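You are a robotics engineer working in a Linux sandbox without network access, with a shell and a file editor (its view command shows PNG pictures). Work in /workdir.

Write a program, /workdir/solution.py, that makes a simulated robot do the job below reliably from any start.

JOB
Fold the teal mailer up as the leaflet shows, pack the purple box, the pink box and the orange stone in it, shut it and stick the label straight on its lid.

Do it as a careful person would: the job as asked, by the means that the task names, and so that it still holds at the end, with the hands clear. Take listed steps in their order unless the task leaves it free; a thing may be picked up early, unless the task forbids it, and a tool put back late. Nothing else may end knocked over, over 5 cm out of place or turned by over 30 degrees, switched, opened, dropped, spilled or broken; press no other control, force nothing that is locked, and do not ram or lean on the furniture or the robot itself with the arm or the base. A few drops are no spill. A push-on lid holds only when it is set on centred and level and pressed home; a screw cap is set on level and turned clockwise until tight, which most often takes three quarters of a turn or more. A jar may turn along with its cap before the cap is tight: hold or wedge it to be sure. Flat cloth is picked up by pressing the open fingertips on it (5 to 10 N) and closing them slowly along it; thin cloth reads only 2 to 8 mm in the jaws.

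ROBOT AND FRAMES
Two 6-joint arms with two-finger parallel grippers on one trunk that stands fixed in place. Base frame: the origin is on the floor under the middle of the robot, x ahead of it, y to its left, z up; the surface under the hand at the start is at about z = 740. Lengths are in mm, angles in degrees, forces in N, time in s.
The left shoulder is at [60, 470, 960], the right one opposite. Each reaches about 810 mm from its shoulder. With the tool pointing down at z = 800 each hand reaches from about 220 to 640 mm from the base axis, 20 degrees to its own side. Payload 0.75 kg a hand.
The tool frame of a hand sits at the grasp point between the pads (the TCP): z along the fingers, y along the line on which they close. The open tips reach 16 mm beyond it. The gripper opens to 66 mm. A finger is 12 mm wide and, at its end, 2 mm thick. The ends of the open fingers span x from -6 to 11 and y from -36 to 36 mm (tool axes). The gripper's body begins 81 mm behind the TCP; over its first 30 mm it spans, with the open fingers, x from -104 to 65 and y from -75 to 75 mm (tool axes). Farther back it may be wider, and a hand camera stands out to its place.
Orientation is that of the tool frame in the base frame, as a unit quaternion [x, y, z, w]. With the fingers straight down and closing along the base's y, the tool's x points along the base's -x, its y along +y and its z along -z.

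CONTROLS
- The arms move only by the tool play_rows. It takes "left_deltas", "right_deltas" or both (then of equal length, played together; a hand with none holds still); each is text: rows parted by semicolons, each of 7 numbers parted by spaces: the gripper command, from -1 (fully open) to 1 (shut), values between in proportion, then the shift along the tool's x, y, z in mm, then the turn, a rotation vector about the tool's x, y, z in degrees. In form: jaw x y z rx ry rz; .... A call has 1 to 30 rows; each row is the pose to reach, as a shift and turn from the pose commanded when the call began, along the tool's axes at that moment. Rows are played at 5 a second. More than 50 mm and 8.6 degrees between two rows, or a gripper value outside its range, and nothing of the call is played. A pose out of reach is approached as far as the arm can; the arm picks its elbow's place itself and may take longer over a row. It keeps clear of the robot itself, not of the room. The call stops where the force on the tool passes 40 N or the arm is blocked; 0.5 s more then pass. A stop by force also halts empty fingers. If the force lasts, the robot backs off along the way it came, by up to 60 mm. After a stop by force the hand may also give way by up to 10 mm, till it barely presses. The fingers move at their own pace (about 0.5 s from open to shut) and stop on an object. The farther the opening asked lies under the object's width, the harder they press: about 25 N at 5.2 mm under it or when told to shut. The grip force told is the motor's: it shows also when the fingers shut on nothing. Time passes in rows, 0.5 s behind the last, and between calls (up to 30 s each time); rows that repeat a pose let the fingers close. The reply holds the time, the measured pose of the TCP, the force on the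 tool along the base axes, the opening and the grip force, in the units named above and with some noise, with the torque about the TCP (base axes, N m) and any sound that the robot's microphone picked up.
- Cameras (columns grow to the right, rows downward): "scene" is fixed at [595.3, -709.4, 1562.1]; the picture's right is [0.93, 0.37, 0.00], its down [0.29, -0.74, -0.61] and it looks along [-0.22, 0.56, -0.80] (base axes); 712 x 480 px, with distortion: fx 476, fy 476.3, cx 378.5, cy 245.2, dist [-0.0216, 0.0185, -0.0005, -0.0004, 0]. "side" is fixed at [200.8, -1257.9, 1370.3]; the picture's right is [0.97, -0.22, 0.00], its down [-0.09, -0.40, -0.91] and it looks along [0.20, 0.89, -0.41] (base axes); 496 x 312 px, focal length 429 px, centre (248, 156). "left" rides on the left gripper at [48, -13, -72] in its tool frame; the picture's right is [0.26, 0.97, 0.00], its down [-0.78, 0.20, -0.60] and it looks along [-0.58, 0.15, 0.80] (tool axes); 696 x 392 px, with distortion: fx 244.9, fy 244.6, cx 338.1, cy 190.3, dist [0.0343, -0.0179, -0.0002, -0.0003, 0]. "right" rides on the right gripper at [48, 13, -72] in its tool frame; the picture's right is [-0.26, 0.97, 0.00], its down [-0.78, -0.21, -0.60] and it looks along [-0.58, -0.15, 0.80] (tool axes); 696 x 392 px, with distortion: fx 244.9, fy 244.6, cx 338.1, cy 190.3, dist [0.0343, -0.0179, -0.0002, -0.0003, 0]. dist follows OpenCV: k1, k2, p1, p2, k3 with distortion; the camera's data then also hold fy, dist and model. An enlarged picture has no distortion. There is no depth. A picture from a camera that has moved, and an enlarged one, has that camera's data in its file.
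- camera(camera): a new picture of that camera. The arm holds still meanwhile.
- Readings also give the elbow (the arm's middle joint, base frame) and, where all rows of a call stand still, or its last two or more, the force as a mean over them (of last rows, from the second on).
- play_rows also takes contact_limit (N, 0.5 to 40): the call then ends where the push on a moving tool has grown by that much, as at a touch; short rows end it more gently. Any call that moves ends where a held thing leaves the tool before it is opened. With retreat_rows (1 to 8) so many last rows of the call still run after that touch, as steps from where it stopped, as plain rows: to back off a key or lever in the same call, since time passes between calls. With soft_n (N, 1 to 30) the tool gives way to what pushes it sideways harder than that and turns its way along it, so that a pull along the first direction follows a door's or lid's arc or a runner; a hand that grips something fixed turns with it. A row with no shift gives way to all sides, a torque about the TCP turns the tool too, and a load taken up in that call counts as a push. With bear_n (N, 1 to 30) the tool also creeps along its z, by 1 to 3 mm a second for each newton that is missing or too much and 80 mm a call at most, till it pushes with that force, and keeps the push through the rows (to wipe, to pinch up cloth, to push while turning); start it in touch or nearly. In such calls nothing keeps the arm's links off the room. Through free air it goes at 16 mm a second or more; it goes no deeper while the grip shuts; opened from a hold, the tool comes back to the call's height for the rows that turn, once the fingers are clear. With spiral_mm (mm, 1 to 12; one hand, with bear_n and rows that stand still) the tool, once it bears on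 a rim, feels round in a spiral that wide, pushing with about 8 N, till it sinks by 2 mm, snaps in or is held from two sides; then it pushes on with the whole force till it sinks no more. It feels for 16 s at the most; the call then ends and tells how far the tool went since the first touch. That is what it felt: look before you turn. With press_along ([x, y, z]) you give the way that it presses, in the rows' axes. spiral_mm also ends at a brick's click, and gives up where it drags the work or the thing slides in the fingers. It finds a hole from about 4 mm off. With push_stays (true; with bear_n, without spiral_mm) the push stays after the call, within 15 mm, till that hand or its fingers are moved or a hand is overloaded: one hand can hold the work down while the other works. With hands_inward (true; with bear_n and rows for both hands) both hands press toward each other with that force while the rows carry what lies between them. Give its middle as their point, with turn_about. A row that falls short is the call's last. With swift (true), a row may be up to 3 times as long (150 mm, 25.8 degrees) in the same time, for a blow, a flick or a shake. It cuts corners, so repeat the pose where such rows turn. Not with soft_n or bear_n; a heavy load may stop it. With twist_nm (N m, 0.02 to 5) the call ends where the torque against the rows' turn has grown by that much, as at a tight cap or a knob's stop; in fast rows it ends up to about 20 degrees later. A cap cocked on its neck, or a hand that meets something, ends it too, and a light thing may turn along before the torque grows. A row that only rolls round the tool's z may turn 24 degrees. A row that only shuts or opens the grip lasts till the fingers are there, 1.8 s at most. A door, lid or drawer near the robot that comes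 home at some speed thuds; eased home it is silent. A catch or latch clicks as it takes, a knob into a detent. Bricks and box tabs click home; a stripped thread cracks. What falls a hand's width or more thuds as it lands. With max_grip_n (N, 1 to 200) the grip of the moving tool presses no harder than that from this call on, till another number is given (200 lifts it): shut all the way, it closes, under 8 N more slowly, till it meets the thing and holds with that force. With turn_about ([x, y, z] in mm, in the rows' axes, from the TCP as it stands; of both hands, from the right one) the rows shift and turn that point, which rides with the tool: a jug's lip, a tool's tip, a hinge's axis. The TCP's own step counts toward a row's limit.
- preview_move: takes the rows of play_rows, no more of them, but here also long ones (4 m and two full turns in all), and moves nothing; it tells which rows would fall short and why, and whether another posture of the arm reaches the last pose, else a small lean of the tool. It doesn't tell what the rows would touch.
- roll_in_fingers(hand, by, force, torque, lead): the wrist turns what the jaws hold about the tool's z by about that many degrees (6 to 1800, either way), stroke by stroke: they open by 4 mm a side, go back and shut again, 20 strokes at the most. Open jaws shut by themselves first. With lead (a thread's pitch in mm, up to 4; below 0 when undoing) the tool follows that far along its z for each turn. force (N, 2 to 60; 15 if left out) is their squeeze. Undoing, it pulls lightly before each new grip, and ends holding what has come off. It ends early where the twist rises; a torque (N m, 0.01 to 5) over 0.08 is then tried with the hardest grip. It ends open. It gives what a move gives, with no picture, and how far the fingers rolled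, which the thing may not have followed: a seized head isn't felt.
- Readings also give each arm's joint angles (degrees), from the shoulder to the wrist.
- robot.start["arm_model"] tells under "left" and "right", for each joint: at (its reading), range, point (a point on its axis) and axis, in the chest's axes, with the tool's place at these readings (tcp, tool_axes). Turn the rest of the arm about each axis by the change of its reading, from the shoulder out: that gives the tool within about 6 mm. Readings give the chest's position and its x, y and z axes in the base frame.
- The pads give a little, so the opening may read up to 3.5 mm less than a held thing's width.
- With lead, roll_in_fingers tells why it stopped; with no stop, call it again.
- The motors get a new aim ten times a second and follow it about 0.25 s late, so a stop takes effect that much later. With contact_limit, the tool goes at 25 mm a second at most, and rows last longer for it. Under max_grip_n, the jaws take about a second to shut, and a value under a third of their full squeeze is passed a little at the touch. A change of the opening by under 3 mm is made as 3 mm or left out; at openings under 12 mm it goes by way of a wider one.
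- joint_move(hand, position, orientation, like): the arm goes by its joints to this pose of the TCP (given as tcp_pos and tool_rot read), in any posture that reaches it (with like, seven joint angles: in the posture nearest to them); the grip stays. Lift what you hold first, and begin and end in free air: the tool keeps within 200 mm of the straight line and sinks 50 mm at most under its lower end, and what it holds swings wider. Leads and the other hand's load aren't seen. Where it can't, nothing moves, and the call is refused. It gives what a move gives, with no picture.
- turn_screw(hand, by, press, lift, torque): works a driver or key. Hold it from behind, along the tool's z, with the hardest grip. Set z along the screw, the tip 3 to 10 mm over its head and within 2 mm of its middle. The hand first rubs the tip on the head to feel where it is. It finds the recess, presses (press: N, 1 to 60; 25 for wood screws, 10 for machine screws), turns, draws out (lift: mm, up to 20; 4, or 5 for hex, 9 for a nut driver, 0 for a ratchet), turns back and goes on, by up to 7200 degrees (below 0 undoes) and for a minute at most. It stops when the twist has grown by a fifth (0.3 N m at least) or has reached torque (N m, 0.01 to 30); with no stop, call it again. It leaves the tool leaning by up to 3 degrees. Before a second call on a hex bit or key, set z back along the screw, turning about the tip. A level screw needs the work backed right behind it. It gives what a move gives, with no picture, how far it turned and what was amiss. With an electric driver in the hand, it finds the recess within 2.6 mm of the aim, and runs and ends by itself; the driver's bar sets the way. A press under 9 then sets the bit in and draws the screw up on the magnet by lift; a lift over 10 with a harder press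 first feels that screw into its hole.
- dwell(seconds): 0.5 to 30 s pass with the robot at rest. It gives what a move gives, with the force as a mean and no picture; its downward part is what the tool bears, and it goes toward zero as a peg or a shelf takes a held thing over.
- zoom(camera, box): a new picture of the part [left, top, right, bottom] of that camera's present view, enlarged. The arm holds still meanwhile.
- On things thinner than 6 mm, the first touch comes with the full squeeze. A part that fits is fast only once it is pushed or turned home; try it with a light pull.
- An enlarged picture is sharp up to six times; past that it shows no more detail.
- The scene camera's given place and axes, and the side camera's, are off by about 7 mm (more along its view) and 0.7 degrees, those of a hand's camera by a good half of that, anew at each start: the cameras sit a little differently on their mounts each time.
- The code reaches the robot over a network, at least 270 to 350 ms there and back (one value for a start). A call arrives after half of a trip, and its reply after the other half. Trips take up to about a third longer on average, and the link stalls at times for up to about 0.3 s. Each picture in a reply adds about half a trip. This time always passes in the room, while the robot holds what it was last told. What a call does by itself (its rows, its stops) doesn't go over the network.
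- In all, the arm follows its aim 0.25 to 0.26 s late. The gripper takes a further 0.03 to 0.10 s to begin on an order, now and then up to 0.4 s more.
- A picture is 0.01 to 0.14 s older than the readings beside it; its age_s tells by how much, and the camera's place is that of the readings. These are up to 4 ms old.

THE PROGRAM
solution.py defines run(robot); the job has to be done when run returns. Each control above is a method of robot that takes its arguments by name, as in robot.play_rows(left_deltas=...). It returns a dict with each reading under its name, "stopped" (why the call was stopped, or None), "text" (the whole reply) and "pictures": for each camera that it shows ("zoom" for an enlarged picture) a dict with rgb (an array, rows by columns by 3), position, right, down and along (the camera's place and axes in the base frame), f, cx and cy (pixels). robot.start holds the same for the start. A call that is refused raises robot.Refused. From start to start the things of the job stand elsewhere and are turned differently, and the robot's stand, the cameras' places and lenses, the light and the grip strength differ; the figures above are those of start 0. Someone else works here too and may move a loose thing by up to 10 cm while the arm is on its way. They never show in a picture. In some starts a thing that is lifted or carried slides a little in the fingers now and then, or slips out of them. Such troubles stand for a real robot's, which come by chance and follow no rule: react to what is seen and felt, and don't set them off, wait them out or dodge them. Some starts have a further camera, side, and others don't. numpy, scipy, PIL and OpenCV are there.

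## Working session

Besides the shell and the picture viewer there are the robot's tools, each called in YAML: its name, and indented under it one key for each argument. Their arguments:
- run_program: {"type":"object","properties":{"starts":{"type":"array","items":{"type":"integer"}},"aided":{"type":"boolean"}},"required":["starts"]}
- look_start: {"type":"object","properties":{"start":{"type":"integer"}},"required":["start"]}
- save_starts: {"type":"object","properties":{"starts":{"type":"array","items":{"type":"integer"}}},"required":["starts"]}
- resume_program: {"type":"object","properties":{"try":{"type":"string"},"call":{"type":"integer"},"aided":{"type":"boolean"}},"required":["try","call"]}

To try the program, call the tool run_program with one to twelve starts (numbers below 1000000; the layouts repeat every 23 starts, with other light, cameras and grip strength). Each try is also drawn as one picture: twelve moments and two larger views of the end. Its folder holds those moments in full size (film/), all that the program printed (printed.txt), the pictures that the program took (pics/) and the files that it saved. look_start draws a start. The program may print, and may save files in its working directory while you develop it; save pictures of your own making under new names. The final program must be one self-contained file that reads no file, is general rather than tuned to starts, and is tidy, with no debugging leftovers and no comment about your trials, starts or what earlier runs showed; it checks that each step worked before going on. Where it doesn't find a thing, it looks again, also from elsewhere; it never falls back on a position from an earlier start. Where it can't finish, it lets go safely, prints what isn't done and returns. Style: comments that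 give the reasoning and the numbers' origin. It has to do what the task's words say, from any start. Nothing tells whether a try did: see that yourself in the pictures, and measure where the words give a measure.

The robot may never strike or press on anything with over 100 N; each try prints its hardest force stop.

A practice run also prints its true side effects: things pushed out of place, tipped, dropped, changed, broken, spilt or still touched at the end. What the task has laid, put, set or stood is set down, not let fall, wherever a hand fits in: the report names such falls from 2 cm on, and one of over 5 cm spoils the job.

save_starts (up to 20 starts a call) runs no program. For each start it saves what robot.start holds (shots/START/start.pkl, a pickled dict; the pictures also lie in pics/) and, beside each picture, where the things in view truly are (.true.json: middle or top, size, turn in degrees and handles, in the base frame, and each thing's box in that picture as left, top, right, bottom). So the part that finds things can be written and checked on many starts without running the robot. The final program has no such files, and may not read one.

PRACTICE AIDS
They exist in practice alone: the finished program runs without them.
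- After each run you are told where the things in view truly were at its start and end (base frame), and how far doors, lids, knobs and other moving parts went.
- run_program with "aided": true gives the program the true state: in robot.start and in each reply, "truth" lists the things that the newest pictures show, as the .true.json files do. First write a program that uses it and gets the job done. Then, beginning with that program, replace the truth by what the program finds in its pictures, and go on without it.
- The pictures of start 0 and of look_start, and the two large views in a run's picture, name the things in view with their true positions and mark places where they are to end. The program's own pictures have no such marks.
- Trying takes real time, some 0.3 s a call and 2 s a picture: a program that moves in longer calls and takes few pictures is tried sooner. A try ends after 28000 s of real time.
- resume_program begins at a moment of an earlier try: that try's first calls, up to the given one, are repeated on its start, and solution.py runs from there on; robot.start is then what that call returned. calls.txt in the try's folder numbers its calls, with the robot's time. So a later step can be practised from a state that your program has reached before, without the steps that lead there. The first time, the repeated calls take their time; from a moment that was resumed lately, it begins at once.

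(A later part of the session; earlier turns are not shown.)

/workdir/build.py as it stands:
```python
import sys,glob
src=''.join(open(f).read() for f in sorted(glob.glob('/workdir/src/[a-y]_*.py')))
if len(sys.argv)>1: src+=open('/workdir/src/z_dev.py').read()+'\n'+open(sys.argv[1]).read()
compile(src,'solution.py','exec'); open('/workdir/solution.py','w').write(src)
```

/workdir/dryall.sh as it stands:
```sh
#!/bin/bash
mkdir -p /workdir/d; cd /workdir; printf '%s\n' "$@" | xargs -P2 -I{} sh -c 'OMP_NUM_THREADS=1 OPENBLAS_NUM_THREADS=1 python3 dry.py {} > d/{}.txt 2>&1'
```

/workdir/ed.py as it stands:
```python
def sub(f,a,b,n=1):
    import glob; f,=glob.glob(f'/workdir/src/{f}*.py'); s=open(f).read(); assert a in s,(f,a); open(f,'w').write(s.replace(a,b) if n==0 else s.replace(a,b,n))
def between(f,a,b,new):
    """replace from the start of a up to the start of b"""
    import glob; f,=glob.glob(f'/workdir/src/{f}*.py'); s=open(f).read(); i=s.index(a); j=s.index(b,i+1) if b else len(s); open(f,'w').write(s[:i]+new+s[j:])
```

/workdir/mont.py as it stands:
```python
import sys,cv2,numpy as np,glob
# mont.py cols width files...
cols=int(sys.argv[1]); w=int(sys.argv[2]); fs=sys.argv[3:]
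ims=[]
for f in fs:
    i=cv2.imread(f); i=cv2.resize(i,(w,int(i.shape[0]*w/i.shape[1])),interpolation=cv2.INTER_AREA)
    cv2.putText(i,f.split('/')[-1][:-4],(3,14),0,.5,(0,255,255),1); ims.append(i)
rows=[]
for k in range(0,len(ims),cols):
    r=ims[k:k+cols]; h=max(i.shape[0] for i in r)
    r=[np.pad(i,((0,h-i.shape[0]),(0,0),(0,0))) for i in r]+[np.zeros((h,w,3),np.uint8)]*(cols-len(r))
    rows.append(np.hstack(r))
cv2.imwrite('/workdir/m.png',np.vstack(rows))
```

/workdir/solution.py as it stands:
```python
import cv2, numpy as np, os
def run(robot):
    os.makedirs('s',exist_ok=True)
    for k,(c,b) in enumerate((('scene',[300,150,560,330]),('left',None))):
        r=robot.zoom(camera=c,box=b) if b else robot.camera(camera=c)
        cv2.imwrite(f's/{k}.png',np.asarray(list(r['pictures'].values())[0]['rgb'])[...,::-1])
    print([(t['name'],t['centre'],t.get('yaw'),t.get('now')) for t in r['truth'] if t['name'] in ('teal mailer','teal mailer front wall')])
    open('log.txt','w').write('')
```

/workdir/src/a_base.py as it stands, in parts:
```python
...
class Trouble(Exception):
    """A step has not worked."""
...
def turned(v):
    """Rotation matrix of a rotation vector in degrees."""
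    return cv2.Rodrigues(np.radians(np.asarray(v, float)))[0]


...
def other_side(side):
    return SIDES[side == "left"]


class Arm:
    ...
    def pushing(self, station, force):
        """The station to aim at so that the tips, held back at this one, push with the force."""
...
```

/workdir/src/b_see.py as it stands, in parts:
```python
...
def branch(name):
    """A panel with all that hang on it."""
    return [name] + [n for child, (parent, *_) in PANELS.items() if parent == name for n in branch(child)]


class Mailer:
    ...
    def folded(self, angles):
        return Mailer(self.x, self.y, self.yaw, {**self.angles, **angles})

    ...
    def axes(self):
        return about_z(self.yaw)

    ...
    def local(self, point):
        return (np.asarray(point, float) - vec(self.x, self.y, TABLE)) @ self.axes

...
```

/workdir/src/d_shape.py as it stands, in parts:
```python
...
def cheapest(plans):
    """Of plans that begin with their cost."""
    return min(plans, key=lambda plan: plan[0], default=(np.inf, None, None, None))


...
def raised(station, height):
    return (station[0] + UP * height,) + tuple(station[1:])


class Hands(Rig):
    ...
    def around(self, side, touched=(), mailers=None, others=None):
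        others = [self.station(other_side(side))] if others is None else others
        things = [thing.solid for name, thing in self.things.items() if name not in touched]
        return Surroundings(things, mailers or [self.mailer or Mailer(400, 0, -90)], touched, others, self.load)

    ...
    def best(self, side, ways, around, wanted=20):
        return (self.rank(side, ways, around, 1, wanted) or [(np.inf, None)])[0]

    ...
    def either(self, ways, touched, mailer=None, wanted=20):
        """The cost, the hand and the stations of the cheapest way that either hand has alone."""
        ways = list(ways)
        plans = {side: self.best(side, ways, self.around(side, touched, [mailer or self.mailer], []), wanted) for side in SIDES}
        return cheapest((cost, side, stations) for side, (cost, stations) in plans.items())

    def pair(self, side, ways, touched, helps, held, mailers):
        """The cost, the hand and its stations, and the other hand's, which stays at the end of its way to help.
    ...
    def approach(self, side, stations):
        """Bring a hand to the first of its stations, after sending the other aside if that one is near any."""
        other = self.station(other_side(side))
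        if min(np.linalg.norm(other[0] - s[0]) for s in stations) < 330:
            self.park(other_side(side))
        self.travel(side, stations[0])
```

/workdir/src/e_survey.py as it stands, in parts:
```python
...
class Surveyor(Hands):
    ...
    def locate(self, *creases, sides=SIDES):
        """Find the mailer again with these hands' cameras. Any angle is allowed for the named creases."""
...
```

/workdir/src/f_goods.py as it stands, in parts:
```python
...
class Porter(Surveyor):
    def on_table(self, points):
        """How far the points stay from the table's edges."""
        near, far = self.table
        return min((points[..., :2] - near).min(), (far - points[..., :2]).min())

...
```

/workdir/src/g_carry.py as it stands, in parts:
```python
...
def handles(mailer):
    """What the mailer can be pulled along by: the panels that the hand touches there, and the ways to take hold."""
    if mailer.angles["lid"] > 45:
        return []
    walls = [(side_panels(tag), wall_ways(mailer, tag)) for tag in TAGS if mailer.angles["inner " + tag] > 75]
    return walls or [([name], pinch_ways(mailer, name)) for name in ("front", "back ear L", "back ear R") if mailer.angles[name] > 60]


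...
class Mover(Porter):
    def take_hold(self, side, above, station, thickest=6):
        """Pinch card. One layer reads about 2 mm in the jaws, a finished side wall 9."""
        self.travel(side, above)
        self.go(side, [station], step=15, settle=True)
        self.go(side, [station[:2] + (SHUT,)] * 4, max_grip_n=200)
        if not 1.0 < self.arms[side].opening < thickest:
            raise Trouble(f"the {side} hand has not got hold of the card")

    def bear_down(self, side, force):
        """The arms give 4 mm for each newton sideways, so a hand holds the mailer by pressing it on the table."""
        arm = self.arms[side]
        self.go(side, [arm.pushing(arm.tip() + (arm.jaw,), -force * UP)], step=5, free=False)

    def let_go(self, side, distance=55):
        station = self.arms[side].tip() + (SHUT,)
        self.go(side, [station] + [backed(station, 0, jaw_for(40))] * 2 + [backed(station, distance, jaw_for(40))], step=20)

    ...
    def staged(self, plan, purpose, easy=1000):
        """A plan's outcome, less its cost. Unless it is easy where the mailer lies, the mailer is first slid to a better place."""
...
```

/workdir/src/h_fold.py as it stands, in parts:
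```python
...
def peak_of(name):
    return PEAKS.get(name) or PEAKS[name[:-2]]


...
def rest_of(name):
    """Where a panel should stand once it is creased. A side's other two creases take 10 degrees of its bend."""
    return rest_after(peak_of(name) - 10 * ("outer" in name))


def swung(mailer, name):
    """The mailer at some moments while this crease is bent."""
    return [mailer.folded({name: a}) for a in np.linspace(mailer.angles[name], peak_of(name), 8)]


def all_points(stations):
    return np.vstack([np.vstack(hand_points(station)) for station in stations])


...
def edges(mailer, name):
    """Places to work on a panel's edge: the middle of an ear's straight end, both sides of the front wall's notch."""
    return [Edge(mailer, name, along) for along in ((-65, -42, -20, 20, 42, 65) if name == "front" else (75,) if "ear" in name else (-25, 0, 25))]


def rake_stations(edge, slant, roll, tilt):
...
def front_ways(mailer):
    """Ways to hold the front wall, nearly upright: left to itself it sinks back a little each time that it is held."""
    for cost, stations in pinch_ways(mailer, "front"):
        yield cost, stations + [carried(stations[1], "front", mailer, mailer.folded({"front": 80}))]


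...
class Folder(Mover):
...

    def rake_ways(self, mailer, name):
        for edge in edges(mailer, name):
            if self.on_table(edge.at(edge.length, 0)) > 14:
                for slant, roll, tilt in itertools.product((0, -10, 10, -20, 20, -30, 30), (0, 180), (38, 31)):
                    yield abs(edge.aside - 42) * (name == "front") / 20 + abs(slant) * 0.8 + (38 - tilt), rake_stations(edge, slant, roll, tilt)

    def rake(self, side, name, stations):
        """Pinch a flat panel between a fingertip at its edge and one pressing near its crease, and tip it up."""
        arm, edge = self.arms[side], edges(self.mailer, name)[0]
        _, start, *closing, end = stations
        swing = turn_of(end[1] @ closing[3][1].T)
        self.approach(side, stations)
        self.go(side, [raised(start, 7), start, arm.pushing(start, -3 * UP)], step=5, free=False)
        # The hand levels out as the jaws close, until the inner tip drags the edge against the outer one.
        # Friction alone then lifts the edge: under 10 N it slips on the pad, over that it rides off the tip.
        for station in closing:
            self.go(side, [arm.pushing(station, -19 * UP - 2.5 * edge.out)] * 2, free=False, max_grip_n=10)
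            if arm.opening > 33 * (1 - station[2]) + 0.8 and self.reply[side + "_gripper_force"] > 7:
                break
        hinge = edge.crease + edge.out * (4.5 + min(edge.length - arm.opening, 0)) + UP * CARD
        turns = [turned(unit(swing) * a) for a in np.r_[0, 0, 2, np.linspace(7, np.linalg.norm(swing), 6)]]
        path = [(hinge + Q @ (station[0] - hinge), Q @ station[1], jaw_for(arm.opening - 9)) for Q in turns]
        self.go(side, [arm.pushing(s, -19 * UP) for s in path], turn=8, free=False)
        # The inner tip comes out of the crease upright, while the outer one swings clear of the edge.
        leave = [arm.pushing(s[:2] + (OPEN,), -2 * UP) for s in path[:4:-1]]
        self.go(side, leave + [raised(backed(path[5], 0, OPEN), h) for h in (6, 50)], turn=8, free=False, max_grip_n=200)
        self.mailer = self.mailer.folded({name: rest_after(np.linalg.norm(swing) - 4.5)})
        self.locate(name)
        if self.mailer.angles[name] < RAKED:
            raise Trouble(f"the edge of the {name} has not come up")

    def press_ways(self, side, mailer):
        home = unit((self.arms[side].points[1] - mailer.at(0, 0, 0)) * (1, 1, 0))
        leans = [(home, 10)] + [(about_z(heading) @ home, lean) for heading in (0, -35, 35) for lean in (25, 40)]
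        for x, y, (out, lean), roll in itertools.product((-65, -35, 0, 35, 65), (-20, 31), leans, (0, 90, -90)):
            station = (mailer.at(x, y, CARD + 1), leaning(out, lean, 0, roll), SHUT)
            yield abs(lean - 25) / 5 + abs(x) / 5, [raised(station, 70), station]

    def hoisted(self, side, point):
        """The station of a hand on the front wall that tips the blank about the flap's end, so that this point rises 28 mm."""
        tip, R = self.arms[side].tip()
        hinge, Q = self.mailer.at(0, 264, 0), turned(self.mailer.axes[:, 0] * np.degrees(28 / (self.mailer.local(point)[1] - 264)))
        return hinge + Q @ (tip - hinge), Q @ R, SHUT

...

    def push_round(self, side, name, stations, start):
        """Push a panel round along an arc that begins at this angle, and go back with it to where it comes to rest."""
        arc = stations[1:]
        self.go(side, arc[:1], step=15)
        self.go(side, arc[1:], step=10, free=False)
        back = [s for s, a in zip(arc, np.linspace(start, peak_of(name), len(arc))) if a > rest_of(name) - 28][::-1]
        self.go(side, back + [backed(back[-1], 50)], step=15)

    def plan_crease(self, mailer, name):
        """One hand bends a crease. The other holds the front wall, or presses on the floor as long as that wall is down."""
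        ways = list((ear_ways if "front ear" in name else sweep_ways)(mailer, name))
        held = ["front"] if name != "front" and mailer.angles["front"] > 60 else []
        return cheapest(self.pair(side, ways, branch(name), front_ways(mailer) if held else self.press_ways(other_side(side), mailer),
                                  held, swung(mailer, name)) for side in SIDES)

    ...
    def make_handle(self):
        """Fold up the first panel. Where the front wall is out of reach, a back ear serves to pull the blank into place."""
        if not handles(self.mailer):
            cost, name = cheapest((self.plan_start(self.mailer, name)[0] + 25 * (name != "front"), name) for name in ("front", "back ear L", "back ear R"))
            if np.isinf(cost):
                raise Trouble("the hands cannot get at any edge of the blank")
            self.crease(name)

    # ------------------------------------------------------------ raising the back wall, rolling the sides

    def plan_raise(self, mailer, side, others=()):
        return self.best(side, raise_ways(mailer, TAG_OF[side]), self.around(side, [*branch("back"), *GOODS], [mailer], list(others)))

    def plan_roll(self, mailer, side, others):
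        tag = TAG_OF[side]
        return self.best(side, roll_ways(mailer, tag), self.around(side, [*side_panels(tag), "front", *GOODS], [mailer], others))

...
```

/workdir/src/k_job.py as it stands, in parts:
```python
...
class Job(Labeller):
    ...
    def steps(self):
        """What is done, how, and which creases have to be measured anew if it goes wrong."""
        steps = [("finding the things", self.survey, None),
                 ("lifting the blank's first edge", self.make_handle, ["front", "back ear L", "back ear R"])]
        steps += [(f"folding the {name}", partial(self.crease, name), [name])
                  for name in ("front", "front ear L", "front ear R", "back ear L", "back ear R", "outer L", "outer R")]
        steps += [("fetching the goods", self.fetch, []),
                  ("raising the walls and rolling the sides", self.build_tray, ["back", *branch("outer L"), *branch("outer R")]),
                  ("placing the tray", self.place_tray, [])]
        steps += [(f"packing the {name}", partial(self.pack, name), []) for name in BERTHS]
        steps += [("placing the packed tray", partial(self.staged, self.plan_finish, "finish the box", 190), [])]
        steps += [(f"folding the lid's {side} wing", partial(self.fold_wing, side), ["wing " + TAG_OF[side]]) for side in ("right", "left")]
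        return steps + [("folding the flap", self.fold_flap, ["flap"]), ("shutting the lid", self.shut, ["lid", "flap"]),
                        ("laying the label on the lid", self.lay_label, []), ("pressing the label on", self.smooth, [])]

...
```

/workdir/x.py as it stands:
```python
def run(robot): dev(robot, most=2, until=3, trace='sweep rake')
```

```bash
cd /workdir && cat > /tmp/e.py <<'E'
from ed import *
sub('h_','''                    yield abs(edge.aside - 42) * (name == "front") / 20 + abs(slant) * 0.8 + (38 - tilt), rake_stations''','''                    yield abs(slant) * 0.8 + (38 - tilt), rake_stations''')
between('h_','    def rake_ways(self','    def rake(self','''    def rake_ways(self, mailer, name):
        edge, = edges(mailer, name)
        if self.on_table(edge.at(edge.length, 0)) > 14:
            for slant, roll, tilt in itertools.product((0, -10, 10, -20, 20, -30, 30), (0, 180), (38, 31)):
                yield abs(slant) * 0.8 + (38 - tilt), rake_stations(edge, slant, roll, tilt)

''')
sub('h_','''        """Pinch a flat panel between a fingertip at its edge and one pressing near its crease, and tip it up."""
        arm, edge = self.arms[side], edges(self.mailer, name)[0]
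''','''        """Pinch a flat ear between a fingertip at its edge and one pressing beyond its crease, and tip it up.

        Only an ear is short enough for that: on a wall the inner tip would wedge itself in the crease."""
        arm, (edge,) = self.arms[side], edges(self.mailer, name)
''')
sub('h_','''        # The inner tip comes out of the crease upright, while the outer one swings clear of the edge.
''','''        # The inner tip stays down until the outer one has swung clear of the edge.
''')
between('h_','    def hoisted(self','    def push_round','''    def hoist_under(self, side, stations, holder):
        """Get a finger under an edge that lies flat. The holder tips the blank about the flap's end till the edge is 28 mm up."""
        tip, R = self.arms[holder].tip()
        hinge = self.mailer.at(0, 264, 0)
        Q = turned(self.mailer.axes[:, 0] * np.degrees(28 / (self.mailer.local(stations[1][0])[1] - 264)))
        self.go(holder, [(hinge + Q @ (tip - hinge), Q @ R)], step=12, free=False)
        self.go(side, stations[1:2], step=15)
        self.go(side, stations[2:3], step=6, free=False)
        self.go(holder, [(tip, R)], step=8, free=False)

    def sweep(self, side, name, stations):
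        """Push a panel over with the finger that is under its edge. At first the edge has to be made to ride up the pad."""
        edge = edges(self.mailer, name)[0]
        angles = np.linspace(edge.start, peak_of(name), len(stations) - 2)
        arc = [self.arms[side].pushing(s, -edge.out * np.interp(a, [15, 40], [edge.width / 60, 0])) for s, a in zip(stations[2:], angles)]
        self.go(side, arc[:1], step=4, free=False)
        self.go(side, arc[1:], step=12, free=False)
        rest = rest_of(name)
        back = [s for s, a in zip(arc, angles) if a > rest - 600 / edge.length][::-1]
        clear = (back[-1][0] + 22 * edge.way(rest),) + back[-1][1:]
        self.go(side, back[1:] + [clear, raised(clear, 40)], step=15)

''')
between('h_','    def plan_crease(self','    # ------------------------------------------------------------ raising','''    def plan_crease(self, mailer, name, side):
        """This hand bends a crease. The other pinches an upright panel, presses on the floor, or does both in turn."""
        ways, holder, shapes = list((ear_ways if "front ear" in name else sweep_ways)(mailer, name)), other_side(side), swung(mailer, name)
        if name != "front" and mailer.angles["front"] > 50:
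            return self.pair(side, ways, branch(name), front_ways(mailer), ["front"], shapes) + (None,)
        cost, _, work, press = self.pair(side, ways, branch(name), self.press_ways(holder, mailer), [], shapes)
        if work is None or mailer.angles[name] >= RAKED:
            return cost, side, work, None, press
        more, pinch = cheapest(self.best(holder, holds, self.around(holder, [*touched, *GOODS], [mailer], work[:3])) for touched, holds in handles(mailer))[:2]
        return cost + more, side, work, pinch, press

    def crease(self, name):
        """Bend a crease so far that the panel stays up."""
        if self.mailer.angles[name] > rest_of(name) - 10:
            return
        side, work, pinch, press = self.staged(lambda mailer: cheapest(self.plan_crease(mailer, name, side) for side in SIDES), f"fold the {name}", 45)
        holder = other_side(side)
        self.clear(all_points(work))
        self.approach(side, work)
        if pinch:
            self.take_hold(holder, *pinch[:2])
            self.go(holder, pinch[2:], free=False)
        if pinch and "front ear" not in name:
            self.hoist_under(side, work, holder)
        if pinch and press:
            self.let_go(holder)
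        if press:
            # The table's friction has to take up the push, which grows with the length of the crease.
            edge = edges(self.mailer, name)[0]
            self.press(holder, press, edge.out * edge.width / 80 - UP * (12 + edge.width / 18))
        else:
            self.bear_down(holder, 10)
        if not pinch:
            self.go(side, work[1:2], step=15, settle=True)
        if "front ear" in name:
            self.push_round(side, name, work, self.mailer.angles[name] - 25)
        else:
            self.sweep(side, name, work)
        self.mailer = self.mailer.folded({name: rest_of(name)})
        (self.lift_off if press else self.let_go)(holder)
        self.locate(name)
        if self.mailer.angles[name] < rest_of(name) - 10:
            raise Trouble(f"the {name} has not stayed up")

    def make_handle(self):
        """Fold up a back ear, by which the blank can then be lifted and pulled along."""
        plans = []
        for name in ("back ear L", "back ear R"):
            if self.mailer.angles[name] >= RAKED:
                return self.crease(name)
            cost, side, stations = self.either(self.rake_ways(self.mailer, name), GOODS)
            plans.append((cost + min(self.plan_crease(self.mailer.folded({name: 15}), name, s)[0] for s in SIDES), side, name, stations))
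        cost, side, name, stations = cheapest(plans)
        if np.isinf(cost):
            raise Trouble("the hands cannot get at either back ear")
        self.clear(all_points(stations))
        self.rake(side, name, stations)
        self.crease(name)

''')
sub('k_','["front", "back ear L", "back ear R"])]','["back ear L", "back ear R"])]')
sub('k_','''"lifting the blank's first edge"''','"folding up a first ear"')
sub('g_','''for name in ("front", "back ear L", "back ear R") if mailer.angles[name] > 60]''','''for name in ("front", "back ear L", "back ear R") if mailer.angles[name] > 55]''')
sub('h_','mailer.angles["front"] > 50','mailer.angles["front"] > 55')
E
PYTHONPATH=. python3 /tmp/e.py; cat dry.py; cat drysum.py
```

```text
"""planning-only run of the whole job on an ideal robot: python3 dry.py layouts..."""
import runpy,pickle,sys,os,numpy as np,shutil,subprocess
D=f'/tmp/dry{os.getpid()}'; os.makedirs(D); os.chdir(D)
src=''.join(open(f).read() for f in sorted(__import__('glob').glob('/workdir/src/[a-z]_*.py')))
DRY=True; exec(compile(src,'sol','exec'))
T=pickle.load(open('/workdir/truths.pkl','rb')); ROOMS=pickle.load(open('/workdir/rooms2.pkl','rb'))
LOG=sys.stdout
START=pickle.load(open('/workdir/shots/22/start.pkl','rb'))
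class Fake: Refused=RuntimeError; start=START
def call(self,name,**k):
    self.n=getattr(self,'n',0)+1; self.clicks=2; self.reply=dict(START,stopped=None,text=''); return self.reply
Rig.call=call
_send=Rig.send
def send(self,a,rows,options):
    _send(self,a,rows,options); a.q=a.q_aim.copy(); a.way=np.zeros(6); a.tcp,a.tcp_axes=a.chain(a.q)[:2]
    names=[f.name for f in traceback.extract_stack()]
    a.opening=max(33*(1-a.jaw),20 if 'shift' in names else 9 if 'roll' in names else 2.4)
Rig.send=send
Surveyor.look=lambda self,c: None
Surveyor.locate=lambda self,*c,sides=SIDES: [self.peer(s,self.mailer.at(0,30,30),340,45) for s in sides]
Porter.recognise=lambda *a: 0
find_label=lambda *a: (JOB.things['label'],1)
find_stuck_label=lambda v,m: (Thing(m.at(STUCK_AT,0,LID+1),m.yaw,(100,92,1)),1)
def survey(J):
    t=T[L]; m=t['teal mailer']; J.mailer=Mailer(*m['centre'][:2],m['yaw']); mid,near,far=ROOMS[L]; J.table=(vec(*near),vec(800,far))
    J.things={n:Thing(t[n]['centre'],t[n]['yaw']+90*('stone' in n),s) for n,s in GOODS.items()}
    l=J.things['label']=Thing((*t['label']['centre'][:2],FEED-3),t['label']['yaw'],(*LABEL,8)); J.things['feeder']=feeder_of(l)
    foot=vec(mid[0]-88,mid[1],TABLE); lf=Thing((*mid,872),-90,(426,200,265))
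    lf.solid=Solid([[foot+lf.axes@vec(*c,z) for c in oblong(213,y,188)] for y,z in ((-12,0),(122,268))]); J.things['leaflet']=lf
    J.overlook(480)
Surveyor.survey=survey
for L in map(int,sys.argv[1:]):
    print('LAYOUT',L); dev(Fake(),most=1)
shutil.rmtree(D)
import sys,re
for L in sys.argv[1:]:
    t=open(f'/workdir/d/{L}.txt').read().split('\n'); out=[]
    for l in t:
        w=l.split()
        if not w: continue
        if w[0]=='STEP': k=w[1]; cpu=w[-1]
        elif w[0]=='END': out.append('END '+cpu)
        elif len(w)>1 and w[1]=='carry': out.append(f'[{k}]'+w[4])
        elif len(w)>1 and w[1]=='hold': out.append(w[2][0].upper())
        elif len(w)>1 and w[1]=='shift' and int(k)<12: out.append(w[2]+'>'+l.split('->')[1].replace(' ','').replace('.',',',1).replace('.',''))
        elif len(w)>1 and w[1]=='shove': out.append('shove-'+w[2])
        elif len(w)>1 and w[1]=='plan':
            c=re.sub('[lr]$','',w[-1])
            if k=='1' and w[2]=='lift': out.append(''.join(x[0] for x in w[4:-1])+':'+c)
            elif c=='inf' or float(c)>{'10':80,'11':215,'15':160}.get(k,45): out.append(f'!{k}:{c}')
        elif w[0]=='TROUBLE' or 'Error' in l: out.append(f'\n    [{k}] '+l.strip()[:200])
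    print(L,' '.join(out))
```

```bash
cd /workdir && sed -i "s/dev(Fake(),most=1)/dev(Fake(),most=1,until=int(os.environ.get('UNTIL',99)))/" dry.py && time UNTIL=3 ./dryall.sh $(seq 0 22); python3 drysum.py $(seq 0 22); grep -h 'plan fold the front ' d/*.txt | awk '{printf "%s/%s ", $6,$7}'
```

```text
0 purple>[638,279] !2:63 END cpu=6
1 orange>[423,-412] END cpu=2
2 END cpu=2
3 [2](405,30,-90) orange>[567,-215] L END cpu=2
4 [2](380,60,-102) orange>[417,-536] purple>[617,289] R !2:48 END cpu=2
5 END cpu=3
6 [2](380,150,-90) orange>[575,-362] pink>[325,-337] L !2:59 END cpu=2
7 [2](405,150,-90) orange>[425,-437] purple>[400,413] L END cpu=2
8 [2](380,180,-90) purple>[494,409] L !2:60 END cpu=3
9 [2](430,180,-102) purple>[669,396] L !2:55 END cpu=3
10 [2](405,60,-90) orange>[392,-460] purple>[617,290] L !2:49 END cpu=2
11 purple>[521,385] [2](380,120,-90) purple>[596,385] L !2:55 END cpu=6
12 [2](380,60,-102) purple>[607,290] R !2:48 END cpu=2
13 orange>[336,-325] END cpu=2
14 orange>[400,-390] [2](380,180,-90) purple>[350,460] L !2:56 END cpu=7
15 purple>[369,365] END cpu=6
16 END cpu=2
17 END cpu=2
18 [2](405,0,-90) R !2:49 END cpu=2
19 !2:74 END cpu=2
20 purple>[411,404] END cpu=6
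21 [2](405,30,-90) purple>[600,293] L END cpu=3
22 [2](380,120,-90) purple>[600,303] R !2:55 END cpu=3
63r/ 39r/ infl/49r infl/55r infl/48l 42r/ infl/56r 34r/ 33r/ 33r/ 79l/49l 74r/ 39r/ 27r/ infl/43r 141l/55r 76r/43r infl/48l 21r/ infl/59r infl/44r infl/60r infl/55r 
real	2m32.064s
user	4m53.383s
sys	0m1.482s
```

```bash
cd /workdir && echo "def run(robot): dev(robot, most=2, trace='sweep hoist_under roll')" > x.py && python3 build.py x.py
```

```text
(no output)
```

run_program:
  starts: [0,1,2,22]
  aided: true

```text
start 0: the program ran to its end; ended at 326 s after 121 calls; force stops 0; side effects: parcel left back ear is still touched; picture: runs/091_start0/film.png
truly, at the start (base frame, mm): teal mailer middle [381.0, 49.0, 741.0], turned -98.0 degrees; purple box middle [580.0, 199.0, 748.0], turned 20.0 degrees; teal mailer inside top [385.0, 48.0, 743.0], turned -98.0 degrees; pink box middle [355.0, -234.0, 748.0], turned 34.0 degrees; orange stone middle [581.0, -182.0, 749.0], turned 150.0 degrees; label middle [453.0, -355.0, 815.0], turned -90.0 degrees; teal mailer front wall middle [301.0, 59.0, 741.0], turned to -0.0 degrees (shut 90.0, open 0.0); teal mailer left front ear middle [316.0, 171.0, 741.0], turned to -0.0 degrees (shut 90.0, open 0.0); teal mailer left outer wall middle [397.0, 170.0, 741.0], turned to -0.0 degrees (shut 90.0, open 0.0); teal mailer back wall middle [462.0, 38.0, 741.0], turned to -0.0 degrees (shut 90.0, open 0.0); teal mailer right front ear middle [287.0, -53.0, 741.0], turned to -0.0 degrees (shut 90.0, open 0.0); teal mailer right outer wall middle [365.0, -73.0, 741.0], turned to -0.0 degrees (shut 90.0, open 0.0); teal mailer left wall top middle [401.0, 202.0, 741.0], turned to 0.0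 degrees (shut 90.0, open 0.0); teal mailer left back ear middle [475.0, 150.0, 741.0], turned to 0.0 degrees (shut 90.0, open 0.0); teal mailer right inner wall middle [357.0, -136.0, 741.0], turned to 0.0 degrees (shut 90.0, open 0.0); teal mailer right wall top middle [361.0, -105.0, 741.0], turned to 0.0 degrees (shut 90.0, open 0.0)
truly, at the end (base frame, mm): teal mailer middle [382.0, 47.0, 759.0], turned -98.0 degrees; purple box middle [615.0, 289.0, 748.0], turned 0.0 degrees; teal mailer inside top [386.0, 47.0, 760.0], turned -98.0 degrees; pink box middle [355.0, -234.0, 748.0], turned 34.0 degrees; orange stone middle [581.0, -182.0, 749.0], turned 150.0 degrees; label middle [453.0, -355.0, 815.0], turned -90.0 degrees; teal mailer left back ear middle [475.0, 126.0, 778.0], turned to 87.6 degrees (shut 90.0, open 0.0); teal mailer right front ear middle [287.0, -54.0, 762.0], turned to 0.1 degrees (shut 90.0, open 0.0); teal mailer front wall middle [301.0, 58.0, 765.0], turned to 0.2 degrees (shut 90.0, open 0.0); teal mailer left lid wing middle [556.0, 128.0, 751.0], turned to 0.0 degrees (shut 90.0, open 0.0); teal mailer left outer wall middle [398.0, 169.0, 762.0], turned to 0.4 degrees (shut 90.0, open 0.0); teal mailer back wall middle [462.0, 36.0, 753.0], turned to -0.0 degrees (shut 90.0, open 0.0); teal mailer right outer wall middle [365.0, -74.0, 756.0], turned to 0.1 degrees (shut 90.0, open 0.0); teal mailer left wall top middle [403.0, 201.0, 763.0], turned to 0.7 degrees (shut 90.0, open 0.0); teal mailer lid middle [541.0, 26.0, 748.0], turned to 1.1 degrees (shut 90.0, open 0.0); teal mailer right wall top middle [360.0, -106.0, 756.0], turned to -0.1 degrees (shut 90.0, open 0.0)
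truly, parts that move: teal mailer front wall turns from 90 (shut) to 0 (open) degrees: -0 at the start, -0 to 0.2 on the way, 0.2 at the end; teal mailer left front ear turns from 90 (shut) to 0 (open) degrees: -0 at the start, -0 to -0 on the way, 0 at the end; teal mailer left outer wall turns from 90 (shut) to 0 (open) degrees: -0 at the start, -0 to 0.4 on the way, 0.4 at the end; teal mailer back wall turns from 90 (shut) to 0 (open) degrees: -0 at the start, -0 to 0.1 on the way, -0 at the end; teal mailer right front ear turns from 90 (shut) to 0 (open) degrees: -0 at the start, -0 to 0.1 on the way, 0.1 at the end; teal mailer right outer wall turns from 90 (shut) to 0 (open) degrees: -0 at the start, -0 to 0.1 on the way, 0.1 at the end; teal mailer left wall top turns from 90 (shut) to 0 (open) degrees: 0 at the start, 0 to 0.7 on the way, 0.7 at the end; teal mailer left back ear turns from 90 (shut) to 0 (open) degrees: 0 at the start, 0 to 161.3 on the way, 87.6 at the end
While folding the front: the right arm stopped short: out of reach.
While folding the front: the right arm stopped short: out of reach.

start 1: the program ran to its end; ended at 390 s after 147 calls; force stops 0; side effects: parcel front is still touched; picture: runs/091_start1/film.png
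truly, at the start (base frame, mm): teal mailer middle [351.0, 30.0, 741.0], turned -58.0 degrees; purple box middle [395.0, 362.0, 748.0], turned -48.0 degrees; teal mailer inside top [354.0, 32.0, 743.0], turned -58.0 degrees; pink box middle [281.0, -380.0, 748.0], turned -35.0 degrees; orange stone middle [314.0, -218.0, 749.0], turned 92.0 degrees; label middle [472.0, -249.0, 815.0], turned -108.0 degrees; teal mailer left outer wall middle [287.0, 135.0, 741.0], turned to -0.0 degrees (shut 90.0, open 0.0); teal mailer left back ear middle [360.0, 168.0, 741.0], turned to 0.0 degrees (shut 90.0, open 0.0); teal mailer back wall middle [421.0, 73.0, 741.0], turned to -0.0 degrees (shut 90.0, open 0.0); teal mailer left wall top middle [270.0, 162.0, 741.0], turned to 0.0 degrees (shut 90.0, open 0.0); teal mailer left front ear middle [224.0, 84.0, 741.0], turned to -0.0 degrees (shut 90.0, open 0.0); teal mailer left inner wall middle [253.0, 189.0, 741.0], turned to 0.0 degrees (shut 90.0, open 0.0); teal mailer front wall middle [282.0, -12.0, 741.0], turned to -0.0 degrees (shut 90.0, open 0.0); teal mailer left lid wing middle [435.0, 203.0, 741.0], turned to 0.0 degrees (shut 90.0, open 0.0); teal mailer lid middle [489.0, 115.0, 741.0], turned to -0.0 degrees (shut 90.0, open 0.0); label feeder middle [507.0, -260.0, 777.0], turned -108.0 degrees
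truly, at the end (base frame, mm): teal mailer middle [357.0, 30.0, 741.0], turned -57.0 degrees; purple box middle [395.0, 362.0, 748.0], turned -48.0 degrees; teal mailer inside top [360.0, 32.0, 743.0], turned -57.0 degrees; pink box middle [281.0, -380.0, 748.0], turned -35.0 degrees; orange stone middle [409.0, -415.0, 749.0], turned 180.0 degrees; label middle [472.0, -249.0, 815.0], turned -108.0 degrees; teal mailer left front ear middle [246.0, 92.0, 768.0], turned to -1.2 degrees (shut 90.0, open 0.0); teal mailer right front ear middle [370.0, -97.0, 768.0], turned to -1.2 degrees (shut 90.0, open 0.0); teal mailer front wall middle [308.0, -2.0, 770.0], turned to 78.6 degrees (shut 90.0, open 0.0); teal mailer right outer wall middle [424.0, -73.0, 742.0], turned to 0.2 degrees (shut 90.0, open 0.0); teal mailer left outer wall middle [289.0, 132.0, 742.0], turned to 0.1 degrees (shut 90.0, open 0.0); teal mailer left wall top middle [271.0, 159.0, 742.0], turned to 0.1 degrees (shut 90.0, open 0.0); teal mailer right wall top middle [442.0, -100.0, 742.0], turned to -0.0 degrees (shut 90.0, open 0.0); teal mailer left inner wall middle [254.0, 186.0, 742.0], turned to 0.1 degrees (shut 90.0, open 0.0); teal mailer right inner wall middle [459.0, -126.0, 742.0], turned to -0.0 degrees (shut 90.0, open 0.0); teal mailer right back ear middle [486.0, -20.0, 742.0], turned to 0.2 degrees (shut 90.0, open 0.0)
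truly, parts that move: teal mailer left outer wall turns from 90 (shut) to 0 (open) degrees: -0 at the start, -0 to 1.6 on the way, 0.1 at the end; teal mailer left back ear turns from 90 (shut) to 0 (open) degrees: 0 at the start, 0 to 167.2 on the way, 86.7 at the end; teal mailer back wall turns from 90 (shut) to 0 (open) degrees: -0 at the start, -0 to 4.5 on the way, -0 at the end; teal mailer left wall top turns from 90 (shut) to 0 (open) degrees: 0 at the start, 0 to 0.1 on the way, 0.1 at the end; teal mailer left front ear turns from 90 (shut) to 0 (open) degrees: -0 at the start, -1.7 to -0 on the way, -1.2 at the end; teal mailer left inner wall turns from 90 (shut) to 0 (open) degrees: 0 at the start, 0 to 0.1 on the way, 0.1 at the end; teal mailer front wall turns from 90 (shut) to 0 (open) degrees: -0 at the start, -0 to 135.7 on the way, 78.6 at the end; teal mailer left lid wing turns from 90 (shut) to 0 (open) degrees: 0 at the start, 0 to 1.1 on the way, 1.1 at the end
While folding the front ear L: the left arm stopped short: out of reach.
While folding the front ear L: the left arm stopped short: out of reach.

start 2: the program ran to its end; ended at 868 s after 301 calls; force stops 0; side effects: parcel front is still touched; parcel left back ear is still touched; parcel right front ear is still touched; picture: runs/091_start2/film.png
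truly, at the start (base frame, mm): teal mailer middle [399.0, 59.0, 741.0], turned -20.0 degrees; purple box middle [297.0, 378.0, 748.0], turned 162.0 degrees; teal mailer inside top [400.0, 63.0, 743.0], turned -20.0 degrees; pink box middle [260.0, -95.0, 748.0], turned 17.0 degrees; orange stone middle [294.0, -320.0, 749.0], turned 62.0 degrees; label middle [442.0, -296.0, 815.0], turned -88.0 degrees; teal mailer left outer wall middle [284.0, 102.0, 741.0], turned to -0.0 degrees (shut 90.0, open 0.0); teal mailer left back ear middle [320.0, 174.0, 741.0], turned to 0.0 degrees (shut 90.0, open 0.0); teal mailer left wall top middle [253.0, 113.0, 741.0], turned to 0.0 degrees (shut 90.0, open 0.0); teal mailer back wall middle [427.0, 136.0, 741.0], turned to -0.0 degrees (shut 90.0, open 0.0); teal mailer left front ear middle [265.0, 23.0, 741.0], turned to -0.0 degrees (shut 90.0, open 0.0); teal mailer left inner wall middle [224.0, 124.0, 741.0], turned to 0.0 degrees (shut 90.0, open 0.0); teal mailer front wall middle [371.0, -17.0, 741.0], turned to -0.0 degrees (shut 90.0, open 0.0); teal mailer left lid wing middle [358.0, 247.0, 741.0], turned to 0.0 degrees (shut 90.0, open 0.0); teal mailer lid middle [454.0, 211.0, 741.0], turned to -0.0 degrees (shut 90.0, open 0.0); teal mailer right front ear middle [477.0, -55.0, 741.0], turned to -0.0 degrees (shut 90.0, open 0.0)
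truly, at the end (base frame, mm): teal mailer middle [402.0, 103.0, 741.0], turned -87.0 degrees; purple box middle [575.0, 384.0, 748.0], turned 179.0 degrees; teal mailer inside top [406.0, 103.0, 743.0], turned -87.0 degrees; pink box middle [269.0, -436.0, 748.0], turned 0.0 degrees; orange stone middle [294.0, -320.0, 749.0], turned 62.0 degrees; label middle [442.0, -296.0, 815.0], turned -88.0 degrees; teal mailer left back ear middle [428.0, 198.0, 769.0], turned to 80.5 degrees (shut 90.0, open 0.0); teal mailer right front ear middle [344.0, -5.0, 772.0], turned to 48.1 degrees (shut 90.0, open 0.0); teal mailer left outer wall middle [396.0, 223.0, 754.0], turned to 25.3 degrees (shut 90.0, open 0.0); teal mailer left wall top middle [395.0, 252.0, 768.0], turned to 1.2 degrees (shut 90.0, open 0.0); teal mailer left lid wing middle [451.0, 209.0, 851.0], turned to 0.3 degrees (shut 90.0, open 0.0); teal mailer right outer wall middle [408.0, -13.0, 759.0], turned to 37.4 degrees (shut 90.0, open 0.0); teal mailer left front ear middle [339.0, 191.0, 777.0], turned to 88.8 degrees (shut 90.0, open 0.0); teal mailer front wall middle [328.0, 100.0, 760.0], turned to 40.0 degrees (shut 90.0, open 0.0); teal mailer right wall top middle [409.0, -37.0, 780.0], turned to 30.3 degrees (shut 90.0, open 0.0); teal mailer left inner wall middle [393.0, 280.0, 783.0], turned to 1.2 degrees (shut 90.0, open 0.0)
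truly, parts that move: teal mailer left outer wall turns from 90 (shut) to 0 (open) degrees: -0 at the start, -1.4 to 75.2 on the way, 25.3 at the end; teal mailer left back ear turns from 90 (shut) to 0 (open) degrees: 0 at the start, 0 to 165.2 on the way, 80.5 at the end; teal mailer left wall top turns from 90 (shut) to 0 (open) degrees: 0 at the start, 0 to 7.5 on the way, 1.2 at the end; teal mailer back wall turns from 90 (shut) to 0 (open) degrees: -0 at the start, -0.9 to 89.6 on the way, 88.8 at the end; teal mailer left front ear turns from 90 (shut) to 0 (open) degrees: -0 at the start, -0 to 169.7 on the way, 88.8 at the end; teal mailer left inner wall turns from 90 (shut) to 0 (open) degrees: 0 at the start, 0 to 6.7 on the way, 1.2 at the end; teal mailer front wall turns from 90 (shut) to 0 (open) degrees: -0 at the start, -0 to 133.1 on the way, 40 at the end; teal mailer left lid wing turns from 90 (shut) to 0 (open) degrees: 0 at the start, 0 to 0.3 on the way, 0.3 at the end
While raising the walls and rolling the sides: the right side has not closed over the ears.
While raising the walls and rolling the sides: the right side has not closed over the ears.

start 22: the program ran to its end; ended at 368 s after 130 calls; force stops 0; side effects: parcel right back ear is still touched; picture: runs/091_start22/film.png
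truly, at the start (base frame, mm): teal mailer middle [352.0, -22.0, 741.0], turned -92.0 degrees; purple box middle [481.0, 242.0, 748.0], turned -166.0 degrees; teal mailer inside top [356.0, -22.0, 743.0], turned -92.0 degrees; pink box middle [259.0, -388.0, 748.0], turned -93.0 degrees; orange stone middle [404.0, -512.0, 749.0], turned -100.0 degrees; label middle [342.0, -363.0, 815.0], turned -90.0 degrees; label feeder middle [379.0, -364.0, 777.0], turned -90.0 degrees; teal mailer right inner wall middle [347.0, -209.0, 741.0], turned to 0.0 degrees (shut 90.0, open 0.0); teal mailer front wall middle [271.0, -20.0, 741.0], turned to -0.0 degrees (shut 90.0, open 0.0); teal mailer right wall top middle [348.0, -177.0, 741.0], turned to 0.0 degrees (shut 90.0, open 0.0); teal mailer left front ear middle [275.0, 93.0, 741.0], turned to -0.0 degrees (shut 90.0, open 0.0); teal mailer left outer wall middle [355.0, 100.0, 741.0], turned to -0.0 degrees (shut 90.0, open 0.0); teal mailer right outer wall middle [349.0, -145.0, 741.0], turned to -0.0 degrees (shut 90.0, open 0.0); teal mailer left wall top middle [356.0, 133.0, 741.0], turned to 0.0 degrees (shut 90.0, open 0.0); teal mailer right front ear middle [269.0, -133.0, 741.0], turned to -0.0 degrees (shut 90.0, open 0.0); teal mailer back wall middle [434.0, -24.0, 741.0], turned to -0.0 degrees (shut 90.0, open 0.0)
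truly, at the end (base frame, mm): teal mailer middle [385.0, 88.0, 742.0], turned -91.0 degrees; purple box middle [618.0, 283.0, 748.0], turned 180.0 degrees; teal mailer inside top [389.0, 88.0, 743.0], turned -91.0 degrees; pink box middle [259.0, -388.0, 748.0], turned -93.0 degrees; orange stone middle [404.0, -512.0, 749.0], turned -100.0 degrees; label middle [342.0, -363.0, 815.0], turned -90.0 degrees; teal mailer right back ear middle [464.0, -3.0, 764.0], turned to 88.8 degrees (shut 90.0, open 0.0); teal mailer right lid wing middle [545.0, -17.0, 742.0], turned to 0.1 degrees (shut 90.0, open 0.0); teal mailer right front ear middle [303.0, -24.0, 742.0], turned to 0.0 degrees (shut 90.0, open 0.0); teal mailer right outer wall middle [383.0, -34.0, 742.0], turned to 0.1 degrees (shut 90.0, open 0.0); teal mailer front wall middle [304.0, 89.0, 742.0], turned to 0.0 degrees (shut 90.0, open 0.0); teal mailer back wall middle [466.0, 87.0, 741.0], turned to 0.0 degrees (shut 90.0, open 0.0); teal mailer right wall top middle [383.0, -67.0, 742.0], turned to -0.0 degrees (shut 90.0, open 0.0); teal mailer lid middle [546.0, 86.0, 741.0], turned to 0.0 degrees (shut 90.0, open 0.0); teal mailer right inner wall middle [382.0, -99.0, 742.0], turned to -0.0 degrees (shut 90.0, open 0.0); teal mailer tuck flap middle [622.0, 85.0, 742.0], turned to -0.0 degrees (shut 90.0, open 0.0)
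truly, parts that move: teal mailer right inner wall turns from 90 (shut) to 0 (open) degrees: 0 at the start, 0 to 0 on the way, -0 at the end; teal mailer front wall turns from 90 (shut) to 0 (open) degrees: -0 at the start, -0 to -0 on the way, 0 at the end; teal mailer right wall top turns from 90 (shut) to 0 (open) degrees: 0 at the start, 0 to 0 on the way, -0 at the end; teal mailer left front ear turns from 90 (shut) to 0 (open) degrees: -0 at the start, -0 to 0.9 on the way, 0.9 at the end; teal mailer left outer wall turns from 90 (shut) to 0 (open) degrees: -0 at the start, -0 to 0.7 on the way, 0.6 at the end; teal mailer right outer wall turns from 90 (shut) to 0 (open) degrees: -0 at the start, -0 to 0.1 on the way, 0.1 at the end; teal mailer left wall top turns from 90 (shut) to 0 (open) degrees: 0 at the start, 0 to 0.1 on the way, 0.1 at the end; teal mailer right front ear turns from 90 (shut) to 0 (open) degrees: -0 at the start, -0 to -0 on the way, 0 at the end
While folding the front: the left hand cannot reach [467.   1. 788.].
While folding the front: the left hand cannot reach [470.  -1. 790.].
```

```bash
cd /workdir && for s in 0 1 2 22; do grep -v 'shift\|rec \|sweep\|hoist\|stock' runs/091_start$s/log.txt | cut -c1-200; echo; done; python3 mont.py 4 450 runs/091_start*/s/*.png
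```

```text
STEP 0 @0 finding the things t=0 cpu=0
STEP 1 @52 folding up a first ear t=135 cpu=14
    63 loc (382,44,-98) d3 e(1.3,-7.1,-1.2) 501:0.96 beL14/13
    63 plan fold the back ear L 2l
    93 loc (382,44,-98) d0 e(0.9,-7.2,-1.1) 489:0.95 beL88/84
STEP 2 @93 folding the front t=0 cpu=19
    93 plan fold the front 62r
  ! 101 None None reach
    112 loc (382,42,-98) d2 e(0.7,-7.4,-0.4) 497:0.93 beL89/84
    112 plan fold the front 63r
  ! 119 None None reach

STEP 0 @0 finding the things t=0 cpu=0
STEP 1 @52 folding up a first ear t=136 cpu=14
    66 loc (357,32,-58) d4 e(3.5,3.6,1.2) 578:1.00 beL16/15
    66 plan fold the back ear L 4l
    80 loc (356,31,-58) d1 e(4.1,4.3,1.0) 567:0.99 beL89/87
STEP 2 @80 folding the front t=0 cpu=16
    80 plan fold the front 31r
    116 loc (357,32,-57) d2 e(3.4,4.0,0.3) 615:1.05 fr70/69
STEP 3 @116 folding the front ear L t=0 cpu=21
    116 plan fold the front ear L 42l
  ! 125 None None reach
  TROUBLE 126 the left arm stopped short: out of reach ['crease', 'push_round', 'go', 'play', 'send']
    137 loc (359,33,-56) d2 e(3.1,4.3,0.6) 636:1.08 
    137 plan fold the front ear L 42l
  ! 145 None None reach
  TROUBLE 146 the left arm stopped short: out of reach ['crease', 'push_round', 'go', 'play', 'send']

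STEP 0 @0 finding the things t=0 cpu=0
STEP 1 @52 folding up a first ear t=139 cpu=14
    66 loc (407,62,-19) d4 e(5.4,4.0,1.0) 574:0.96 beL14/14
    66 plan fold the back ear L 6l
    81 loc (408,63,-19) d1 e(4.6,4.6,0.9) 592:0.95 beL89/86
STEP 2 @81 folding the front t=0 cpu=15
    81 plan fold the front 26r
    117 loc (414,68,-22) d9 e(6.0,4.2,0.4) 645:1.04 fr66/68 beL91/86
STEP 3 @117 folding the front ear L t=0 cpu=21
    117 plan fold the front ear L 44l
    132 loc (423,64,-22) d9 e(6.6,5.0,0.2) 672:1.02 feL87/89 beL92/86
STEP 4 @132 folding the front ear R t=0 cpu=22
    132 carry (423,64,-22) -> (380,180,-102)
    150 hold left [-89.  80.  33.] 1.9
    156 loc (379,180,-102) d1 e(3.8,4.8,0.5) 636:0.92 beL91/86
    156 plan fold the front ear R infl 25r
    172 loc (378,181,-100) d2 e(3.9,5.1,0.9) 607:0.87 beL91/86 feR85/85
STEP 5 @172 folding the back ear L t=0 cpu=34
STEP 6 @172 folding the back ear R t=0 cpu=34
    172 carry (378,181,-100) -> (380,120,-102)
    177 hold left [-90.  80.  33.] 1.9
    183 loc (380,120,-102) d0 e(3.7,4.9,0.3) 587:0.86 beL91/86
    183 plan fold the back ear R infl 4r
    203 loc (381,120,-101) d1 e(3.7,4.3,0.6) 600:0.86 beL92/86 beR88/84
STEP 7 @203 folding the outer L t=0 cpu=37
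    203 plan fold the outer L 3l
    222 loc (386,120,-102) d5 e(4.0,4.2,0.4) 599:0.89 beL92/86 oL36/35 feR81/85
STEP 8 @222 folding the outer R t=0 cpu=38
    222 plan fold the outer R 2r
    241 loc (386,122,-101) d2 e(3.9,4.8,0.7) 621:0.85 feR81/85 oR35/34
STEP 9 @241 fetching the goods t=0 cpu=39
STEP 10 @241 raising the walls and rolling the sides t=0 cpu=41
    241 plan raise the walls 115l
    248 loc (387,123,-100) d2 e(4.2,5.7,-0.1) 249:0.86 ba48/46 feR79/85 beR88/84
    257 loc (386,121,-101) d2 e(2.4,4.7,1.5) 238:0.84 ba75/75 beL91/86 feR80/85
    266 loc (389,122,-100) d3 e(4.5,4.7,0.0) 264:0.86 ba90/90 beL91/87 oL33/34 feR79/85 beR88/84
    268 roll8 r A [216.8 -41.2  38.1] B [207.3 -25.4  46.2] lag [-1.4 -0.4  0.4] F [-0. -1.  2.] o 20.1 0.1
    270 roll9 r A [ 94.1 -21.7  19. ] B [ 70.6 -22.   20.7] lag [-0.7  2.9  1.2] F [ 6. -1.  1.] o 23.6 0.0
    271 roll11 r A [ 93.7 -31.1   7. ] B [ 93.7 -31.1   7. ] lag [-2.5 -0.5  2.6] F [-10.   2.  -3.] o 0.0 23.4
    272 roll11 r A [ 93.6 -32.2   7.9] B [ 93.6 -32.2   7.9] lag [-3.2 -2.2  3.5] F [-9.  3. -2.] o 0.0 23.6
    273 roll11 r A [ 96.  -29.1   6.2] B [ 96.  -29.1   6.2] lag [1.2 2.3 1.9] F [ 7. -2.  1.] o 0.0 23.7
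  TROUBLE 273 the right side has not closed over the ears ['build_tray', 'roll']
    284 loc (393,115,-95) d8 e(3.7,4.7,0.8) 433:0.80 fr53/52 ba46/46 beL89/83 oL28/28 feR77/59 oR47/38 tR6/30 iR6/22
    284 plan raise the walls 40l
    293 loc (395,116,-95) d2 e(3.7,5.6,0.4) 212:0.77 ba89/89 oR41 tR11 iR10/22
    295 roll8 r A [213.1 -40.3  48.6] B [203.3 -25.2  57.5] lag [-0.7 -0.2  0.3] F [-1. -1.  1.] o 20.1 0.0
    297 roll9 r A [ 91.1 -24.1  22.8] B [ 67.2 -24.9  24.6] lag [-3.8  0.2  4.9] F [ 4. -3.  3.] o 23.9 0.0
    298 roll11 r A [ 91.9 -31.4  12.2] B [ 91.9 -31.4  12.2] lag [-4.3  0.4  8.6] F [-9.  3. -0.] o 0.0 25.4
    299 roll11 r A [ 90.3 -32.7  12.9] B [ 90.3 -32.7  12.9] lag [-6.6 -1.6  9.2] F [-9.  2. -0.] o 0.0 25.8
    300 roll11 r A [ 96.9 -24.6   7.2] B [ 96.9 -24.6   7.2] lag [2.  8.5 4.1] F [ 7. -1.  3.] o 0.0 26.2
  TROUBLE 300 the right side has not closed over the ears ['build_tray', 'roll']

STEP 0 @0 finding the things t=0 cpu=0
STEP 1 @52 folding up a first ear t=136 cpu=14
    65 loc (352,-22,-91) d1 e(-0.3,0.2,0.7) 515:0.96 beR13/13
    65 plan fold the back ear R 3r
    81 loc (352,-22,-91) d1 e(-0.8,0.6,0.6) 527:0.96 beR89/85
STEP 2 @81 folding the front t=0 cpu=16
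    81 carry (352,-22,-91) -> (380,90,-90)
    102 hold right [90. 79. 33.] 1.8
    108 loc (384,94,-91) d6 e(0.7,1.3,0.3) 517:0.95 
    108 plan fold the front infl 63r
    123 loc (384,91,-91) d3 e(-0.6,1.2,0.4) 513:0.95 beR89/85
    123 plan fold the front 63r
```

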